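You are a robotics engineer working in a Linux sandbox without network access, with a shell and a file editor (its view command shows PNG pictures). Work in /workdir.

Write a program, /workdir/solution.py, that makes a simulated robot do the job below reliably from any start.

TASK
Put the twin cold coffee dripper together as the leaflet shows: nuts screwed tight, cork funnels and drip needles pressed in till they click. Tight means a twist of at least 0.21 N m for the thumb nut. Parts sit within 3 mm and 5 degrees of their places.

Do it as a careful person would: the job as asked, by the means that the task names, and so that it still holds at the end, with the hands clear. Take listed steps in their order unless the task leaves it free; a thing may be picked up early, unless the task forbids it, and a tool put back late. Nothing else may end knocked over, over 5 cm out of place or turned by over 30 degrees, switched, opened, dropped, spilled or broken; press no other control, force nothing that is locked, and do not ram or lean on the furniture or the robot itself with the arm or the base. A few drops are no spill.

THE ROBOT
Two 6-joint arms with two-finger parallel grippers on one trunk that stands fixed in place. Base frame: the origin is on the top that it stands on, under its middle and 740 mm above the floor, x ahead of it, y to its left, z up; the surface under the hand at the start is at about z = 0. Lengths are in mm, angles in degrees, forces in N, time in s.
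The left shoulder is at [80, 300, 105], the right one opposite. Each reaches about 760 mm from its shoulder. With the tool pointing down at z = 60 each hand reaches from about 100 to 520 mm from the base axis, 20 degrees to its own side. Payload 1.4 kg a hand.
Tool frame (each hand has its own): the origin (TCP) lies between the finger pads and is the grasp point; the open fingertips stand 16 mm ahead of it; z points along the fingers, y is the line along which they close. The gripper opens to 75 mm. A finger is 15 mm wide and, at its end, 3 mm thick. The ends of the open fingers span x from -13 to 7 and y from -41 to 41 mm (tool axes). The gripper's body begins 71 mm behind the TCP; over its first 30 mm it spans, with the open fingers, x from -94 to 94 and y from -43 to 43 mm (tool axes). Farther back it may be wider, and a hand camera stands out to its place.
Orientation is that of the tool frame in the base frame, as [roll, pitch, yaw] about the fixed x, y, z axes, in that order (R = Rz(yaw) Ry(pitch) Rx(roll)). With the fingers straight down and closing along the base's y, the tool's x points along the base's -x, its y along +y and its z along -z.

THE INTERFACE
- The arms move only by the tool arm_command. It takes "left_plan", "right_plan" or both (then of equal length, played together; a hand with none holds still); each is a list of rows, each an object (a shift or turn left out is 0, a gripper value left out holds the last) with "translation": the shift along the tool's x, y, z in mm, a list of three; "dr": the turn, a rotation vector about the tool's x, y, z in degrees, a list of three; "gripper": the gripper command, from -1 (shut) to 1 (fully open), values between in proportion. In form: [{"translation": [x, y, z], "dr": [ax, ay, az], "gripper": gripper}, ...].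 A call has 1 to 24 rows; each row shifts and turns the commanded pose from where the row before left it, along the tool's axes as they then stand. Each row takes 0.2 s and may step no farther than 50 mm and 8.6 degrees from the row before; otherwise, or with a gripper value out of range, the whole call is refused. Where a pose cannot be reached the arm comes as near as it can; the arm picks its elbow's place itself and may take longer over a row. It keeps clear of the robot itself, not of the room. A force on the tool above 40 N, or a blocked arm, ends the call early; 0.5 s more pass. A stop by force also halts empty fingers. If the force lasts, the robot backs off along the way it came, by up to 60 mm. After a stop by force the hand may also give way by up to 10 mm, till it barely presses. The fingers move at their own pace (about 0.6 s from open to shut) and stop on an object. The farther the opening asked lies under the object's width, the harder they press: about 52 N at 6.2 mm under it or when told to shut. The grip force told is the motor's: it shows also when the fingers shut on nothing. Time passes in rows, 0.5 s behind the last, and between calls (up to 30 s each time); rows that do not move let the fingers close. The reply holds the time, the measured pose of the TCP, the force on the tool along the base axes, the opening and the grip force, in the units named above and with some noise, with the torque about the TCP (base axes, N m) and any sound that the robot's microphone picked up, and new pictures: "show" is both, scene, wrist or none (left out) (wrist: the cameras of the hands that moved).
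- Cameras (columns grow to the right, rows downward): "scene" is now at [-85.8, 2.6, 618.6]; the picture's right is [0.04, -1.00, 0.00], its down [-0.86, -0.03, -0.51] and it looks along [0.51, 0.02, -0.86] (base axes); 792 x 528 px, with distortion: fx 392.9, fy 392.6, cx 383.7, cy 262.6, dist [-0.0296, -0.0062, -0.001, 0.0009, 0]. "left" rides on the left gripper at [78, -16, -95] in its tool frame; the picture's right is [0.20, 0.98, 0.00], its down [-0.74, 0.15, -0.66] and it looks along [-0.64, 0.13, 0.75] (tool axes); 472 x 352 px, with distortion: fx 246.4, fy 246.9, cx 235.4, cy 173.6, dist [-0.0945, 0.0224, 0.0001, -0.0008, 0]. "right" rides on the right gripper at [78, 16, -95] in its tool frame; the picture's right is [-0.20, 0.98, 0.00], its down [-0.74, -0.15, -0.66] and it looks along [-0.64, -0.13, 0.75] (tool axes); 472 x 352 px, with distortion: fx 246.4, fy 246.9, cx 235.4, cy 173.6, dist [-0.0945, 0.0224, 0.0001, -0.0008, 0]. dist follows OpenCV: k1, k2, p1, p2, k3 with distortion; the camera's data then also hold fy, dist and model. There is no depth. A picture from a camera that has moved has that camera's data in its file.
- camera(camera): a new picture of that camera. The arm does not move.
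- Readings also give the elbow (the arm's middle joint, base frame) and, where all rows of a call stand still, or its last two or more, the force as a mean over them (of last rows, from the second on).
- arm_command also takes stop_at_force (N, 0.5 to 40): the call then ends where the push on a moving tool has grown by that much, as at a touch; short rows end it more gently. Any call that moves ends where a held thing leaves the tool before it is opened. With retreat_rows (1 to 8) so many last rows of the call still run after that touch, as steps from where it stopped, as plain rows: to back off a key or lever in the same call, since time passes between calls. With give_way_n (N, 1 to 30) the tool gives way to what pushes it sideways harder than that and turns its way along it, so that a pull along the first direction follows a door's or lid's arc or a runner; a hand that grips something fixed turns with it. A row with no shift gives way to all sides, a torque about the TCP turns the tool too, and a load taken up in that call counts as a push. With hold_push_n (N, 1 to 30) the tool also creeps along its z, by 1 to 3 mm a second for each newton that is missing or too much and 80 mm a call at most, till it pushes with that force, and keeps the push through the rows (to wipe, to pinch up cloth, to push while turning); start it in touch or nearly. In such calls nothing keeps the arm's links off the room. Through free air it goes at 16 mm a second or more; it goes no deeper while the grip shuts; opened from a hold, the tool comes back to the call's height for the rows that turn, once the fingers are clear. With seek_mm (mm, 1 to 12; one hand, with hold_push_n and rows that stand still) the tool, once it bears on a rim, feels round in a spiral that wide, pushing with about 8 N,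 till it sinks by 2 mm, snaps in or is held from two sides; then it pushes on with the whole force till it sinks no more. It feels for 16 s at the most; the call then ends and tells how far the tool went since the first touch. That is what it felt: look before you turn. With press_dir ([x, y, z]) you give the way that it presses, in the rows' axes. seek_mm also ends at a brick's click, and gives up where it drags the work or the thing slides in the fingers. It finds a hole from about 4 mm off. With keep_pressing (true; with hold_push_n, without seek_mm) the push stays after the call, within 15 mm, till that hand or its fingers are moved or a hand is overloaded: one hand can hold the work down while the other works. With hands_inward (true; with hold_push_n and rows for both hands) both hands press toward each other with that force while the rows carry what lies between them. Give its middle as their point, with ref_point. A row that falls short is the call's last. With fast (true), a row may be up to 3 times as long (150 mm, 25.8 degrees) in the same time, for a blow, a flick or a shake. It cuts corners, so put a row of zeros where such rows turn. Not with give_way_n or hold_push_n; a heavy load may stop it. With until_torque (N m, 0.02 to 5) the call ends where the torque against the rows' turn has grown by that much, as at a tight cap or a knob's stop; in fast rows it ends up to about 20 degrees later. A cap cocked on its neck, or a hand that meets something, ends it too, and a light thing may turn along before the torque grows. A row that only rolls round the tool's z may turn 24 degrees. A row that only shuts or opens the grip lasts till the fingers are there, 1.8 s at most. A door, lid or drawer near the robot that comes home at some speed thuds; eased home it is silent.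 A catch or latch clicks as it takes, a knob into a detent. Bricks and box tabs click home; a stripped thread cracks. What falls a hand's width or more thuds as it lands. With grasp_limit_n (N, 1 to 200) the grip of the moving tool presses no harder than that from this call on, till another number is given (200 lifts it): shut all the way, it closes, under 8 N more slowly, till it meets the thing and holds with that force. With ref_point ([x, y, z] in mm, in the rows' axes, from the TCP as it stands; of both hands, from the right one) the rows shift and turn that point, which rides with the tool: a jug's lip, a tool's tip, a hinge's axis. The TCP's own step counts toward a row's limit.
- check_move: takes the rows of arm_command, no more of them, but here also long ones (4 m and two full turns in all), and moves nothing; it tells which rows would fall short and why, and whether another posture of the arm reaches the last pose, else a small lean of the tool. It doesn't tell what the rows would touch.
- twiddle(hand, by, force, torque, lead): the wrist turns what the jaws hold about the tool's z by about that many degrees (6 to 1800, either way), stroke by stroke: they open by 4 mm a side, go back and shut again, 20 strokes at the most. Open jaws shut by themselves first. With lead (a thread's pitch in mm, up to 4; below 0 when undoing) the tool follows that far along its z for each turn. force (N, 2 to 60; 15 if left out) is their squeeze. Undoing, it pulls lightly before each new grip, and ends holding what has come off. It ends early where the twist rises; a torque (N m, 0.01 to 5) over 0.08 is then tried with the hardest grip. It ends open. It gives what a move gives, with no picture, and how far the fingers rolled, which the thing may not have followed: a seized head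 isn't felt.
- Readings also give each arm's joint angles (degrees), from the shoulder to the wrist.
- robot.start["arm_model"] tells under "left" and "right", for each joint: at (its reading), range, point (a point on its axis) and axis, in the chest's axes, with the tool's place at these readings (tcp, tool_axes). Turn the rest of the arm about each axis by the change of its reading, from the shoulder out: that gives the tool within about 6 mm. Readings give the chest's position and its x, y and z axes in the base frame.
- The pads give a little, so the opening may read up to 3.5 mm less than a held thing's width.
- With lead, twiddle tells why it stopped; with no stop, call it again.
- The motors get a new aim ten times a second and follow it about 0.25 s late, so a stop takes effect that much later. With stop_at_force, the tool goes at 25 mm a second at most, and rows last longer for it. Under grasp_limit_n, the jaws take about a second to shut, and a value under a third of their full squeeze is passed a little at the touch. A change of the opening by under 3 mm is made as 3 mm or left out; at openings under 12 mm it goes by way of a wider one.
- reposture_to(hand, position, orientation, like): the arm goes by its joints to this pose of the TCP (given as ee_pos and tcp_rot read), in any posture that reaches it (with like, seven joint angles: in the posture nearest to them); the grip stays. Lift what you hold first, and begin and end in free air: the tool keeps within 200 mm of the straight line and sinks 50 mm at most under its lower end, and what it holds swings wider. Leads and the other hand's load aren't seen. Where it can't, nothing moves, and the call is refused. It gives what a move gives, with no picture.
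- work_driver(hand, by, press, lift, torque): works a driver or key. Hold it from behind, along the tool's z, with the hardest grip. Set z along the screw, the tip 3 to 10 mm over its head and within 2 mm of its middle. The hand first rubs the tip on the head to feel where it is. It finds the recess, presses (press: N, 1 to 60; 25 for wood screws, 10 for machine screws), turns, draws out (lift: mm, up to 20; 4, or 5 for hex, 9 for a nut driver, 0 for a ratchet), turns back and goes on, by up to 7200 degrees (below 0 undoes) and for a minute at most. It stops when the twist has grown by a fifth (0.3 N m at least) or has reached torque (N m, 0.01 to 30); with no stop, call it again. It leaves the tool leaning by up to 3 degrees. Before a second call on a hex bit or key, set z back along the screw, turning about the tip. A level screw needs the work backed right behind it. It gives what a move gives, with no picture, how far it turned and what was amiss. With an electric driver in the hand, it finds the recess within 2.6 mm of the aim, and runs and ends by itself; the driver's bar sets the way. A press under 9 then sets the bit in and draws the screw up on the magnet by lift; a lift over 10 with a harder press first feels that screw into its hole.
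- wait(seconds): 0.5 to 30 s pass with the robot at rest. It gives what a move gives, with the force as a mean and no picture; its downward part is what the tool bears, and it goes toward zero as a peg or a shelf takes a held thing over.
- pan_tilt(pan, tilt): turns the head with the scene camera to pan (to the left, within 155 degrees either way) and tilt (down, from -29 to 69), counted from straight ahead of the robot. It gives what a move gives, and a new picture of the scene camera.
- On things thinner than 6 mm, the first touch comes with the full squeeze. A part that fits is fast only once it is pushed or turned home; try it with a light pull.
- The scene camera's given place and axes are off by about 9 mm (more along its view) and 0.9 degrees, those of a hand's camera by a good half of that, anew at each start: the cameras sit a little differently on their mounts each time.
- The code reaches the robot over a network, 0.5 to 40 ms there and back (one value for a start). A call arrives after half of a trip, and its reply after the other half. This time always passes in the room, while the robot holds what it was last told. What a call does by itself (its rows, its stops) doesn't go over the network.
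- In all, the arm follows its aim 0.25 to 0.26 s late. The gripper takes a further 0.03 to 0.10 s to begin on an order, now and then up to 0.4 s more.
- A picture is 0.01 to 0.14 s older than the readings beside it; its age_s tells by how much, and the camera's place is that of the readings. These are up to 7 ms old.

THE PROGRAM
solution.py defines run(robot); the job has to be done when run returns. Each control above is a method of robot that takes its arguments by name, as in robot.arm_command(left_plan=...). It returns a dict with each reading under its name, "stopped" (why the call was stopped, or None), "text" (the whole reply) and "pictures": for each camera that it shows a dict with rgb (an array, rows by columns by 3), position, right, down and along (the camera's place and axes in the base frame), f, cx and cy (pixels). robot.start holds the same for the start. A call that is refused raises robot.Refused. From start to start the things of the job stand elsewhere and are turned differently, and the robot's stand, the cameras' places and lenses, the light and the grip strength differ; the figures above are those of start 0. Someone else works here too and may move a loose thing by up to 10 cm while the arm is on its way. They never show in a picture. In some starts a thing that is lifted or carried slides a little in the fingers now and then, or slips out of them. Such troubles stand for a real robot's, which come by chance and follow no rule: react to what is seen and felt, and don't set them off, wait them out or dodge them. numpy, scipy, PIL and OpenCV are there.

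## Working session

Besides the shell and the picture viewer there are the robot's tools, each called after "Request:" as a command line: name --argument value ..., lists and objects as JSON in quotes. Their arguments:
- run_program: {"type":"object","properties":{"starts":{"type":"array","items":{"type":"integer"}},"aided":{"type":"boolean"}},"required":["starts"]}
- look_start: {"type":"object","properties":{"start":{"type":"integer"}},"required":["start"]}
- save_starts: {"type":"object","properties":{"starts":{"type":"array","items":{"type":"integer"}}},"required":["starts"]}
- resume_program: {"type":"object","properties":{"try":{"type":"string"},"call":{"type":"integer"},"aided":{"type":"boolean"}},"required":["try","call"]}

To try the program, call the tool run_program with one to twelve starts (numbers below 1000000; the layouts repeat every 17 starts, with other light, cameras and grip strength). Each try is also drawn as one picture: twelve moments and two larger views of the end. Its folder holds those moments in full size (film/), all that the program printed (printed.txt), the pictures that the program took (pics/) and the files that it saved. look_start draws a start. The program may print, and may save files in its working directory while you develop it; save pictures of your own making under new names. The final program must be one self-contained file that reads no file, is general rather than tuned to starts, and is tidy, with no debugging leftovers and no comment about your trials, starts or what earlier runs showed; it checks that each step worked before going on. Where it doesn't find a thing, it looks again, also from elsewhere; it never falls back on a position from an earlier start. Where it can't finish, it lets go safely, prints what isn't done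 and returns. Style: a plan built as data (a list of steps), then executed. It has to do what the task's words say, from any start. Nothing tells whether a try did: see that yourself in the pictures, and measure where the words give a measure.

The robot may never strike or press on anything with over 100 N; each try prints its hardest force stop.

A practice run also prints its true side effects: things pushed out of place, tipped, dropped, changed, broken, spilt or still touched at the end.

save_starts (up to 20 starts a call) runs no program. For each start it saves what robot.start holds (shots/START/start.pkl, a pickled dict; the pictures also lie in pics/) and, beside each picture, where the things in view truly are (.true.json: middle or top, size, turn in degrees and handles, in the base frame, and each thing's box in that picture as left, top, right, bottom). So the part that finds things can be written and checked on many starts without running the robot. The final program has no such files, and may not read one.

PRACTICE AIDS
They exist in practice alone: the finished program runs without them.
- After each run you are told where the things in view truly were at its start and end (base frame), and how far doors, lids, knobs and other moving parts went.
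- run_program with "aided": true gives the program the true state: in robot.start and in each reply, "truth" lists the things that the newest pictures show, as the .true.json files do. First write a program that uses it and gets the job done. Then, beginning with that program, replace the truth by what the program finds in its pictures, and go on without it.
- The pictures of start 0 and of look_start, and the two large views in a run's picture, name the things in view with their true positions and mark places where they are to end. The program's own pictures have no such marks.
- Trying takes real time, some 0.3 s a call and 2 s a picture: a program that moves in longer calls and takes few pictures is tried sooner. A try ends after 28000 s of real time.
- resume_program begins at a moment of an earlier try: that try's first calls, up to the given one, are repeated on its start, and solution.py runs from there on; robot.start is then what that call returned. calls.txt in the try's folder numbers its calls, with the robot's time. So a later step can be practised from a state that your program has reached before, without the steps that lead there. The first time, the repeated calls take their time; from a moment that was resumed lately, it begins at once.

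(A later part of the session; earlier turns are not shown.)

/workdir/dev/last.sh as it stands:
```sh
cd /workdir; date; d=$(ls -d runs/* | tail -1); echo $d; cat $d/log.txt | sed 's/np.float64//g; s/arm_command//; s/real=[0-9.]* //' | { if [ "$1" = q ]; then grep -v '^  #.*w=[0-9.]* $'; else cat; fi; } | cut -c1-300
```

Request:
resume_program --try "016_start0" --call 103 --aided true

```text
start 0: the program ran to its end; ended at 258 s after 52 calls; force stops 0; side effects: none; picture: runs/017_start0/film.png
truly, at the start (base frame, mm): dripper shelf middle [245.0, -30.0, 17.0], turned -90.0 degrees; dripper leg middle [490.0, 20.0, 76.0], turned -90.0 degrees; coffee flask middle [113.0, -52.0, 36.0], turned -65.0 degrees; grounds cup middle [398.0, 277.0, 34.0], turned -13.0 degrees; mesh filter middle [231.0, 335.0, 30.0], turned 12.0 degrees; water tank middle [506.0, 275.0, 48.0], turned -175.0 degrees; tank lid middle [464.0, 172.0, 8.0], turned 104.0 degrees; dripper leg middle [490.0, -80.0, 76.0], turned -90.0 degrees; coffee flask middle [235.0, -333.0, 36.0], turned -85.0 degrees; grounds cup middle [339.0, -254.0, 34.0], turned -24.0 degrees; mesh filter middle [132.0, -232.0, 30.0], turned -8.0 degrees; water tank middle [653.0, -326.0, 48.0], turned -99.0 degrees; tank lid middle [477.0, -155.0, 8.0], turned -170.0 degrees; cork funnel middle [106.0, 101.0, 8.0], turned 166.0 degrees; thumb nut middle [200.0, 244.0, 8.0], turned -12.0 degrees; drip needle middle [230.0, -217.0, 52.0], turned 90.0 degrees
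truly, at the end (base frame, mm): dripper shelf middle [370.0, -30.0, 131.0], turned -90.0 degrees; dripper leg middle [370.0, 86.0, 80.0], turned -90.0 degrees; coffee flask middle [370.0, 19.0, 55.0], turned -95.0 degrees; grounds cup middle [398.0, 277.0, 34.0], turned -13.0 degrees; mesh filter middle [231.0, 335.0, 30.0], turned 12.0 degrees; water tank middle [506.0, 275.0, 48.0], turned -175.0 degrees; tank lid middle [464.0, 172.0, 8.0], turned 104.0 degrees; dripper leg middle [370.0, -145.0, 80.0], turned -90.0 degrees; coffee flask middle [370.0, -81.0, 55.0], turned -26.0 degrees; grounds cup middle [339.0, -254.0, 34.0], turned -24.0 degrees; mesh filter middle [132.0, -232.0, 30.0], turned -8.0 degrees; water tank middle [653.0, -326.0, 48.0], turned -99.0 degrees; tank lid middle [477.0, -155.0, 8.0], turned -170.0 degrees; cork funnel middle [370.0, 19.0, 92.0], turned -165.0 degrees; thumb nut middle [200.0, 244.0, 8.0], turned -12.0 degrees; drip needle middle [230.0, -217.0, 52.0], turned 90.0 degrees
CRASH
```

```bash
sh /workdir/dev/last.sh q
```

```text
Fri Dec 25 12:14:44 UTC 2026
runs/017_start0
choice ((57.60086564580521), 'left', 10, [((29.579178701739043), (-70.0), (35.1), array([ 4.4, 16.9, 29.4])), ((28.021686944066165), (-40.0), (7.5), array([ 8.5, 10.1, 16.7]))])
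route 2 0.0
look cork [ 0.1  -0.97 -0.99  0.    0.   -0.  ] [0.14 0.19 0.33 0.   0.   0.  ] (0.9852941176470589, 136) [106.1  100.03  -0.99] ([106.0, 101.0, 8.0], [0.0, 16.0], 166.0, 0)
settle [[2.1, -1.4, 4.4], [0.5, 0.8, -0.9]] rot [-0.05  0.25 -0.15] bias [-0.2   0.23  0.68 -0.65  0.24  0.12]
gripped 54.6 52.3
route 2 0.1
inhand [-0.36  0.05  0.43 -0.1  -0.18  0.02] [0.28 0.13 0.38 0.33 0.32 0.5 ] (0.8455284552845529, 123) centre [371.56  21.24 112.32] tilt 0.7 ([371.0, 21.0, 113.0], [105.0, 121.0], -165.0, 0)
refs [-0.04  0.35 -0.66 -0.24 -0.52  0.07] [0.16 0.12 0.21 0.08 0.11 0.06] [[0.87, 274.0], [0.93, 112.0]]
settle [[0.6, -1.3, 1.3], [-0.7, 0.2, -3.4], [-1.3, 1.2, -2.4]] rot [-0.44 -0.45 -0.18] bias [ 0.2  -0.37  0.22 -0.08  0.29  0.23]
try 0 [ 0.73  0.6   2.56 -0.25  0.38  0.09]
press 8 [ 0.31  0.99  1.62 -0.26  0.51  0.08]
press 16 [-0.02  1.41  0.46 -0.14  0.67  0.08]
  #13  left t=214.9 rows=1 F=[1.3, -2.1, 20.1] M=[0.13, -0.28, 0.04] w=54.6 {'heard': 'snap'}
press 22 [-0.18  1.42 -0.71 -0.09  0.88  0.06]
relaxed [-0.64 -0.21  0.91 -0.41  0.64 -0.16]
released cork [370.   19.   83.4] ([370.0, 19.0, 92.0], [84.0, 100.0], -165.0, 0)
CHECKPOINT cork2 after call 17
choice ((55.934193878283835), 'left', 30, [((31.277999802119457), (-90.0), (53.2), array([ 7.9, 20.4, 30.8])), ((30.656194076164383), (-90.0), (10.6), array([19.2, 36.1, 53.6]))])
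route 2 0.0
look shelf [ 0.2   1.02  0.17 -0.    0.   -0.23] [0.05 0.29 0.14 0.   0.   0.05] (0.8470254957507082, 353) [245.2  -28.98  12.17] ([245.0, -30.0, 17.0], [12.0, 22.0], -90.0, 0)
settle [[2.9, 0.8, 7.1], [-0.2, 0.3, -2.2]] rot [-0.09 -0.16  0.16] bias [-0.21  0.69  0.44 -0.66  0.38  0.26]
gripped 57.3 52.3
route 3 0.1
inhand [-0.28  0.08  0.37  0.25 -0.04  0.12] [0.27 0.05 0.22 0.24 0.04 0.14] (0.7182044887780549, 401) centre [368.11 -29.32 165.56] tilt 0.9 ([369.0, -32.0, 165.0], [158.0, 172.0], -90.0, 1)
refs [-1.04 -0.82 -0.1  -0.12 -0.02 -0.14] [1.22 1.4  1.38 0.28 0.26 0.24] [[0.0, 0.0], [0.0, 0.0], [0.89, 74.0], [0.9, 59.0], [0.81, 54.0]]
CHECKPOINT shelfhover after call 23
settle [[0.9, -1.3, -2.9], [1.0, -0.9, -3.0], [-0.2, 0.4, -2.9]] rot [-0.4  -0.26 -0.07] bias [ 0.23 -0.96  0.59 -0.09  0.49  0.07]
try 0 [-0.77  0.89 26.94 -0.47 -0.72  0.01]
settle [[-3.6, 3.4, 1.9], [-0.6, 0.8, 2.3], [-1.0, -0.5, 0.9]] rot [-0.01 -0.16  0.1 ] bias [ 0.25  0.39 -0.73  0.04  0.68  0.08]
try 1 [ 0.23 -1.2  26.79 -0.86 -0.56 -0.11]
settle [[-1.1, 0.6, -1.7]] rot [ 0.19 -0.32  0.21] bias [ 0.25  0.39 -0.73  0.04  0.68  0.08]
try 2 [ 0.91 -3.27 26.64 -1.06 -0.47 -0.17]
settle [[-2.6, -1.0, -0.8], [-0.2, -0.4, 0.9]] rot [ 0.18 -0.24 -0.04] bias [ 0.36  0.43 -0.95  0.02  0.38  0.37]
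try 3 [ 3.49 -0.77 26.96 -1.13 -0.65 -0.17]
settle [[0.9, 2.0, 0.1], [1.3, 0.2, 2.6], [1.1, -0.6, 1.3]] rot [ 0.11  0.01 -0.21] bias [-0.18  0.76 -1.12  0.12 -0.32 -0.32]
try 4 [ 0.33 -4.26 26.79 -1.18 -0.73 -0.01]
settle [[-1.1, -3.2, -1.1], [-0.1, -1.4, -0.8], [0.3, -1.0, -0.7]] rot [-0.1  -0.09 -0.16] bias [ 0.1   0.35 -0.89  0.4  -0.59  0.3 ]
try 5 [ 3.53 -6.14 26.62 -1.24 -0.73 -0.32]
settle [[1.9, -2.6, -1.0], [1.8, -2.4, -0.8], [-0.1, 2.3, -2.6]] rot [-0.91 -0.19 -0.04] bias [ 0.13 -0.84  0.57  0.26 -0.87  0.35]
try 6 [-0.89  6.35 15.67  1.01  0.09  0.09]
down [ 1.05  1.34  2.51 -0.65 -0.57 -0.31]
released shelf [370. -30. 126.] ([370.0, -30.0, 131.0], [126.0, 136.0], -90.0, 0)
CHECKPOINT shelf after call 52
choice ((-480.74915736539987), 'left', 0, [((29.44863758204117), (0.0), (26.1), array([ 4.5, 17. , 25.1])), ((-507.197794947441), (-160.0), (-6.5), array([-99., -99., -99.]))])
Traceback (most recent call last):
  File "solution.py", line 869, in run
    try: experiment(r,j)
         ~~~~~~~~~~^^^^^
  File "solution.py", line 910, in experiment
    a,lean,h1,h2=j.choose(t,goal,8,[],[0],['left'])
                 ~~~~~~~~^^^^^^^^^^^^^^^^^^^^^^^^^^
  File "solution.py", line 820, in choose
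    assert b[0]>-50
           ^^^^^^^^
AssertionError
```

```bash
cd /workdir && ls -la . src dev runs && wc -l src/* dev/*.py
```

```text
.:
total 84
drwxr-xr-x  8 agent agent  4096 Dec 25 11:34 .
drwxr-xr-x 22 root  root   4096 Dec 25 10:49 ..
drwxr-xr-x  2 agent agent  4096 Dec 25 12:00 dev
drwxr-xr-x  2 agent agent  4096 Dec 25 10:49 pics
drwxr-xr-x 21 agent agent  4096 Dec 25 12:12 runs
drwxr-xr-x 19 agent agent  4096 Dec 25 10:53 shots
-rw-r--r--  1 agent agent 47409 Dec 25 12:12 solution.py
drwxr-xr-x  2 agent agent  4096 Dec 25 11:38 src
drwxr-xr-x  3 agent agent  4096 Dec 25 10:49 start0

dev:
total 140
drwxr-xr-x 2 agent agent 4096 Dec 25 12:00 .
drwxr-xr-x 8 agent agent 4096 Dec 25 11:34 ..
-rw-r--r-- 1 agent agent 7732 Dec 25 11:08 ba.py
-rw-r--r-- 1 agent agent  938 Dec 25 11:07 ba1.py
-rw-r--r-- 1 agent agent 1219 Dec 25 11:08 ba2.py
-rw-r--r-- 1 agent agent 1939 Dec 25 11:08 ba3.py
-rw-r--r-- 1 agent agent 1912 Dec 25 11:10 ba4.py
-rw-r--r-- 1 agent agent 1962 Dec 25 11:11 ba5.py
-rw-r--r-- 1 agent agent  329 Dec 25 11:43 build.py
-rw-r--r-- 1 agent agent  713 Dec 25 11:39 cal0.pkl
-rw-r--r-- 1 agent agent  777 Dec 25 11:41 cal0b.pkl
-rw-r--r-- 1 agent agent  811 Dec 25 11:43 cal0c.pkl
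-rw-r--r-- 1 agent agent 1344 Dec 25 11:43 e1.py
-rw-r--r-- 1 agent agent 1292 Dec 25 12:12 e2.py
-rw-r--r-- 1 agent agent 1416 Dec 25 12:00 e3.py
-rw-r--r-- 1 agent agent 8959 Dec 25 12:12 exp_lib.py
-rw-r--r-- 1 agent agent 4464 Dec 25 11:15 fing.py
-rw-r--r-- 1 agent agent 1891 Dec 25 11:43 harness.py
-rw-r--r-- 1 agent agent 1546 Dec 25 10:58 ik.py
-rw-r--r-- 1 agent agent 1378 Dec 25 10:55 kin.py
-rw-r--r-- 1 agent agent  217 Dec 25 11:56 last.sh
-rw-r--r-- 1 agent agent 1164 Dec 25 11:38 lib.py
-rw-r--r-- 1 agent agent  607 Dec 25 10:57 mont.py
-rw-r--r-- 1 agent agent  925 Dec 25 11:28 plot.py
-rw-r--r-- 1 agent agent 1183 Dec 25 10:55 probe_base.py
-rw-r--r-- 1 agent agent 4258 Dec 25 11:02 probe_lib.py
-rw-r--r-- 1 agent agent 2092 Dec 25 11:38 t1.py
-rw-r--r-- 1 agent agent 2501 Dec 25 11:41 t2.py
-rw-r--r-- 1 agent agent 1638 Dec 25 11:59 t3.py
-rw-r--r-- 1 agent agent 2162 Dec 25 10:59 vis.py

runs:
total 84
drwxr-xr-x 21 agent agent 4096 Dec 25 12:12 .
drwxr-xr-x  8 agent agent 4096 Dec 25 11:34 ..
drwxr-xr-x  4 agent agent 4096 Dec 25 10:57 002_start0
drwxr-xr-x  4 agent agent 4096 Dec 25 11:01 003_start0
drwxr-xr-x  4 agent agent 4096 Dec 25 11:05 004_start0
drwxr-xr-x  4 agent agent 4096 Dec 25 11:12 005_start0
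drwxr-xr-x  4 agent agent 4096 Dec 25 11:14 006_start0
drwxr-xr-x  4 agent agent 4096 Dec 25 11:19 007_start0
drwxr-xr-x  4 agent agent 4096 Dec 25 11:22 008_start0
drwxr-xr-x  4 agent agent 4096 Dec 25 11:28 009_start0
drwxr-xr-x  4 agent agent 4096 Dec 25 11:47 010_start0
drwxr-xr-x  4 agent agent 4096 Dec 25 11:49 011_start0
drwxr-xr-x  4 agent agent 4096 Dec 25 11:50 012_start1
drwxr-xr-x  4 agent agent 4096 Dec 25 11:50 012_start2
drwxr-xr-x  4 agent agent 4096 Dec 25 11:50 012_start3
drwxr-xr-x  4 agent agent 4096 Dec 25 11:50 012_start4
drwxr-xr-x  4 agent agent 4096 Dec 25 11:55 013_start0
drwxr-xr-x  4 agent agent 4096 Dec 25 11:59 014_start0
drwxr-xr-x  4 agent agent 4096 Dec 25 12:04 015_start0
drwxr-xr-x  4 agent agent 4096 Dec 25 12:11 016_start0
drwxr-xr-x  4 agent agent 4096 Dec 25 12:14 017_start0

src:
total 52
drwxr-xr-x 2 agent agent  4096 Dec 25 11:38 .
drwxr-xr-x 8 agent agent  4096 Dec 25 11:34 ..
-rw-r--r-- 1 agent agent  5294 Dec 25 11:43 a_geometry.py
-rw-r--r-- 1 agent agent  6708 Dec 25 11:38 b_shapes.py
-rw-r--r-- 1 agent agent  8973 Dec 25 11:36 c_vision.py
-rw-r--r-- 1 agent agent 14286 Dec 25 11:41 d_arm.py
  137 src/a_geometry.py
  148 src/b_shapes.py
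  172 src/c_vision.py
  279 src/d_arm.py
  113 dev/ba.py
   10 dev/ba1.py
   20 dev/ba2.py
   26 dev/ba3.py
   28 dev/ba4.py
   28 dev/ba5.py
    4 dev/build.py
   23 dev/e1.py
   14 dev/e2.py
   22 dev/e3.py
  131 dev/exp_lib.py
   60 dev/fing.py
   26 dev/harness.py
   23 dev/ik.py
   28 dev/kin.py
   17 dev/lib.py
   12 dev/mont.py
   12 dev/plot.py
   23 dev/probe_base.py
   73 dev/probe_lib.py
   30 dev/t1.py
   40 dev/t2.py
   27 dev/t3.py
   40 dev/vis.py
 1566 total
```

```bash
cd /workdir && cat src/a_geometry.py src/b_shapes.py
```

```text
from dataclasses import dataclass, replace

import cv2
import numpy as np
from scipy.optimize import least_squares
from scipy.spatial.transform import Rotation

# ---------------------------------------------------------------------------
# Poses: 4 x 4 matrices, lengths in mm, angles in degrees
# ---------------------------------------------------------------------------
X, Y, Z = 0, 1, 2
UP = np.array([0.0, 0.0, 1.0])
norm = np.linalg.norm
inv = np.linalg.inv


def turn(axis, angle):
    """Rotation about a coordinate axis; an array of angles gives a stack of poses."""
    angle = np.radians(angle)
    pose = np.zeros(np.shape(angle) + (4, 4))
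    i, j = (axis + 1) % 3, (axis + 2) % 3
    pose[..., axis, axis] = pose[..., 3, 3] = 1
    pose[..., i, i] = pose[..., j, j] = np.cos(angle)
    pose[..., j, i] = np.sin(angle)
    pose[..., i, j] = -np.sin(angle)
    return pose


def shift(x=0.0, y=0.0, z=0.0):
    pose = np.eye(4)
    pose[:3, 3] = x, y, z
    return pose


def nudge(step, about=(0.0, 0.0, 0.0)):
    """Motion made of a shift (step[:3]) and a rotation vector (step[3:]) about a point."""
    pose = np.eye(4)
    pose[:3, :3] = cv2.Rodrigues(np.radians(np.asarray(step[3:], float)))[0]
    pose[:3, 3] = step[:3] + (about - pose[:3, :3] @ about)
    return pose


def rotation_vector(pose):
    return Rotation.from_matrix(pose[..., :3, :3]).as_rotvec(degrees=True)


def difference(goal, pose, about):
    """The step for nudge() that takes pose to goal."""
    motion = goal @ inv(pose)
    return np.r_[apply(motion, about) - about, rotation_vector(motion)]


def apply(pose, points):
    return np.asarray(points, float) @ pose[:3, :3].T + pose[:3, 3]


def blend(start, end, share):
    return nudge(share * difference(end, start, start[:3, 3]), start[:3, 3]) @ start


def standing(x, y, z=0.0, yaw=0.0):
    return shift(x, y, z) @ turn(Z, yaw)


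def yaw_of(pose):
    return float(np.degrees(np.arctan2(pose[1, 0], pose[0, 0])))


def heading_of(tool):
    return float(np.degrees(np.arctan2(-tool[0, 1], tool[1, 1])))


def tilt_of(pose):
    return float(np.degrees(np.arccos(np.clip(pose[2, 2], -1, 1))))


def wrap(angle, period=360.0):
    return (angle + period / 2) % period - period / 2


def tool_pose(point, heading, lean):
    """Fingers pointing down, leaning towards the heading, and closing level across it."""
    return shift(*point) @ turn(Z, heading) @ turn(Y, 180.0 - lean)


# ---------------------------------------------------------------------------
# Arm kinematics, in terms of what the motors read
# ---------------------------------------------------------------------------
SIDES = {"left": 1, "right": -1}
JOINT_RANGE = np.array([[-148, 148], [-88, 118], [2, 175], [-88, 88], [-88, 88], [-118, 118]], float)
JOINT_STIFFNESS = np.radians([80e3, 80e3, 80e3, 10e3, 10e3, 10e3])  # N mm per degree
JOINT_AXES = (Z, Y, Y, Y, X, Z)
LINKS = [shift(60, 0, 0), shift(20, 0, 105.1), shift(0, 0, 264), shift(-60, 0, 245), shift(0, 0, 74), shift()]
WRIST_TO_TCP = shift(44, 0, 166.3)
ARM_SPACING = 300.0


def link_poses(joints, side):
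    """Poses of the six links and of the tool; joints may be a stack."""
    pose, poses = shift(y=side * ARM_SPACING), []
    for k, (link, axis) in enumerate(zip(LINKS, JOINT_AXES)):
        pose = pose @ link @ turn(axis, joints[..., k])
        poses.append(pose)
    return poses + [pose @ WRIST_TO_TCP]


def inverse_kinematics(tool, side):
    """Joint angles for a tool pose or a stack of them; NaN where the arm is too short."""
    wrist = (tool @ inv(WRIST_TO_TCP))[..., :3, 3] - [LINKS[0][0, 3], side * ARM_SPACING, 0]
    waist = np.degrees(np.arctan2(wrist[..., 1], wrist[..., 0]))
    rest = turn(Z, -waist) @ tool
    pitch = np.arctan2(rest[..., 0, 2], rest[..., 2, 2]) % (2 * np.pi)
    out = np.hypot(wrist[..., 0], wrist[..., 1]) - LINKS[1][0, 3] - LINKS[4][2, 3] * np.sin(pitch)
    high = wrist[..., 2] - LINKS[1][2, 3] - LINKS[4][2, 3] * np.cos(pitch)
    upper, fore = LINKS[2][2, 3], norm(LINKS[3][:3, 3])
    cosine = (out ** 2 + high ** 2 - upper ** 2 - fore ** 2) / (2 * upper * fore)
    bend = np.arccos(np.where(np.abs(cosine) <= 1, cosine, np.nan))
    shoulder = np.arctan2(out, high) - np.arctan2(fore * np.sin(bend), upper + fore * np.cos(bend))
    elbow = bend - np.arctan2(LINKS[3][0, 3], LINKS[3][2, 3])
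    swing = -np.arcsin(np.clip(rest[..., 1, 2], -1, 1))
    roll = np.arctan2(rest[..., 1, 0], rest[..., 1, 1])
    return np.degrees(np.stack([np.radians(waist), shoulder, elbow, pitch - shoulder - elbow, swing, roll], -1))


def joint_margin(joints):
    """Degrees left to the nearest joint limit; far below zero where there is no solution."""
    margin = np.minimum(joints - JOINT_RANGE[:, 0], JOINT_RANGE[:, 1] - joints).min(-1)
    return np.nan_to_num(margin, nan=-99.0)


def weight_torques(joints):
    """Rough torques (N m) that the arm's own weight puts on its joints."""
    upper, fore, hand = np.moveaxis(np.radians(np.cumsum(joints[..., 1:4], -1)), -1, 0)
    swing = np.radians(joints[..., 4])
    wrist = (0.95 + 0.49 * np.cos(swing)) * np.sin(hand)
    elbow = wrist + 4.66 * np.sin(fore) - 1.39 * np.cos(fore)
    return np.stack([0 * wrist, elbow + 8.16 * np.sin(upper), elbow, wrist, 0.49 * np.sin(swing) * np.cos(hand), 0 * wrist], -1)


# ---------------------------------------------------------------------------
# The shapes of the kit, each in its own frame with z = 0 at its foot
# ---------------------------------------------------------------------------
@dataclass(frozen=True)
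class Round:
    """An upright cylinder or tube; a ring where bottom and top are equal."""
    radius: float
    bottom: float
    top: float
    bore: float = 0.0
    y: float = 0.0

    def lines(self, eye, spacing):
        lines = []
        for radius, z in {(self.radius, self.bottom), (self.radius, self.top), (self.bore, self.top)}:
            if radius:
                a = np.linspace(0, 2 * np.pi, max(10, int(2 * np.pi * radius / spacing)), endpoint=False)
                lines.append(np.c_[radius * np.cos(a), self.y + radius * np.sin(a), 0 * a + z, -np.sin(a), np.cos(a), 0 * a])
        towards = np.arctan2(eye[1] - self.y, eye[0])
        half = np.arccos(min(1.0, self.radius / max(1e-6, np.hypot(eye[0], eye[1] - self.y))))
        for a in (towards - half, towards + half):
            x, y = self.radius * np.cos(a), self.y + self.radius * np.sin(a)
            lines.append(segment((x, y, self.bottom), (x, y, self.top), spacing))
        return lines

    def crossing(self, start, way, inset):
        """Where along start + t * way a ray is within the outline seen from above."""
        flat = start[:, :2] - [0, self.y]
        a, b = (way[:, :2] ** 2).sum(1), (flat * way[:, :2]).sum(1)
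        root = np.sqrt(np.maximum(b * b - a * ((flat ** 2).sum(1) - (self.radius - inset) ** 2), 0))
        return (-b - root) / a, (-b + root) / a

    def side_distance(self, points):
        radial = np.hypot(points[..., 0], points[..., 1] - self.y)
        return np.maximum(radial - self.radius, self.bore - radial) if self.bore else radial - self.radius


@dataclass(frozen=True)
class Block:
    """A box given by its half lengths; a rectangle where bottom and top are equal."""
    half_x: float
    half_y: float
    bottom: float
    top: float
    y: float = 0.0

    def lines(self, eye, spacing):
        corners = [(i * self.half_x, self.y + j * self.half_y) for i, j in ((1, 1), (-1, 1), (-1, -1), (1, -1))]
        lines = []
        for a, b in zip(corners, corners[1:] + corners[:1]):
            lines += [segment((*a, z), (*b, z), spacing) for z in {self.bottom, self.top}]
            lines.append(segment((*a, self.bottom), (*a, self.top), spacing))
        return lines

    def crossing(self, start, way, inset):
        flat, half = start[:, :2] - [0, self.y], np.array([self.half_x, self.half_y]) - inset
        a, b = (-half - flat) / way[:, :2], (half - flat) / way[:, :2]
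        return np.minimum(a, b).max(1), np.maximum(a, b).min(1)

    def side_distance(self, points):
        return corner_distance(np.abs(points[..., 0]) - self.half_x, np.abs(points[..., 1] - self.y) - self.half_y)


def segment(start, end, spacing):
    """Points along a straight edge, each followed by the edge's direction."""
    start, way = np.asarray(start, float), np.subtract(end, start)
    count = int(norm(way) / spacing)
    points = start + way * ((np.arange(count) + 0.5) / max(count, 1))[:, None]
    return np.c_[points, np.tile(way / max(norm(way), 1e-9), (count, 1))]


def corner_distance(a, b):
    return np.hypot(np.maximum(a, 0), np.maximum(b, 0)) + np.minimum(np.maximum(a, b), 0)


def both(shape):
    return [shape, replace(shape, y=-shape.y)]


class Shape:
    """Solids, and marks that only show as edges; surface points outline it for keeping clear."""

    def __init__(self, solids, marks=(), clear=False):
        self.solids, self.marks, self.clear = solids, marks, clear
        self.height = max(solid.top for solid in solids)
        eyes = [np.array([x, y, 0.0]) for x, y in ((1e4, 0), (0, 1e4))]
        points = np.vstack([line[:, :3] for solid in solids for eye in eyes for line in solid.lines(eye, 12)])
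        self.surface = points[np.unique(np.round(points / 8), axis=0, return_index=True)[1]]
        self.extent = norm(points, axis=1).max() + 12


STATION, POST = 50.0, 115.0  # distances of a flask and of a leg from the middle of the base
SHAPES = {
    "base": Shape([Block(55, 145, 0, 24)], both(Round(28.5, 24, 24, y=STATION)) + both(Block(28.5, 8.5, 24, 24, y=POST))),
    "leg rack": Shape([Block(37, 75, 0, 18)]),
    "needle rack": Shape([Block(15, 45, 0, 24)]),
    "flask": Shape([Round(27, 0, 72, 24.5)], clear=True),
    "cork": Shape([Round(28, 7.6, 16), Round(24, 0, 7.6)]),
    "leg": Shape([Block(28, 8, 0, 118), Round(3, 118, 144)]),
    "shelf": Shape([Block(29, 132, 0, 10)], both(Round(20, 10, 10, y=STATION)) + both(Round(4, 10, 10, y=POST))),
    "nut": Shape([Round(13, 0, 16)], [Round(3.1, 16, 16)]),
    "cup": Shape([Round(27, 11, 68, 24), Round(19, 0, 11)]),
    "filter": Shape([Round(23, 0, 3), Round(2, 3, 46), Round(6, 46, 60)]),
    "tank": Shape([Round(28, 7, 95, 25.5), Round(23, 0, 7)], clear=True),
    "needle": Shape([Round(6, 68, 88), Round(3, 0, 68), Round(8, 16, 19)]),
    "lid": Shape([Round(28, 7.5, 16, 8), Round(24, 0, 7.5, 8)]),
}


@dataclass(eq=False)
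class Thing:
    kind: str
    pose: np.ndarray
    shape: Shape = None
    loose: bool = True

    def __post_init__(self):
        self.shape = self.shape or SHAPES[self.kind]

    @property
    def foot(self):
        return self.pose[:3, 3]

    def edges(self, eye, spacing):
        """Points on the edges that show from the eye, and the directions of the edges there."""
        local_eye = apply(inv(self.pose), eye)
        lines = np.vstack([line for piece in [*self.shape.solids, *self.shape.marks] for line in piece.lines(local_eye, spacing)])
        points, directions = apply(self.pose, lines[:, :3]), lines[:, 3:] @ self.pose[:3, :3].T
        shown = ~self.hides(points, eye)
        return points[shown], directions[shown]

    def hides(self, points, eye, inset=0.3):
        start = apply(inv(self.pose), points)
        way = apply(inv(self.pose), eye) - start
        way[np.abs(way) < 1e-9] = 1e-9
        hidden = np.zeros(len(points), bool)
        for solid in self.shape.solids:
            a, b = (solid.bottom + inset - start[:, 2]) / way[:, 2], (solid.top - inset - start[:, 2]) / way[:, 2]
            enter, leave = solid.crossing(start, way, inset)
            hidden |= np.maximum(np.maximum(np.minimum(a, b), enter), 0) < np.minimum(np.minimum(np.maximum(a, b), leave), 1)
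        return hidden

    def distance(self, points):
        local = apply(inv(self.pose), points)
        height = local[..., 2]
        return np.min([corner_distance(s.side_distance(local), np.maximum(s.bottom - height, height - s.top)) for s in self.shape.solids], 0)
```

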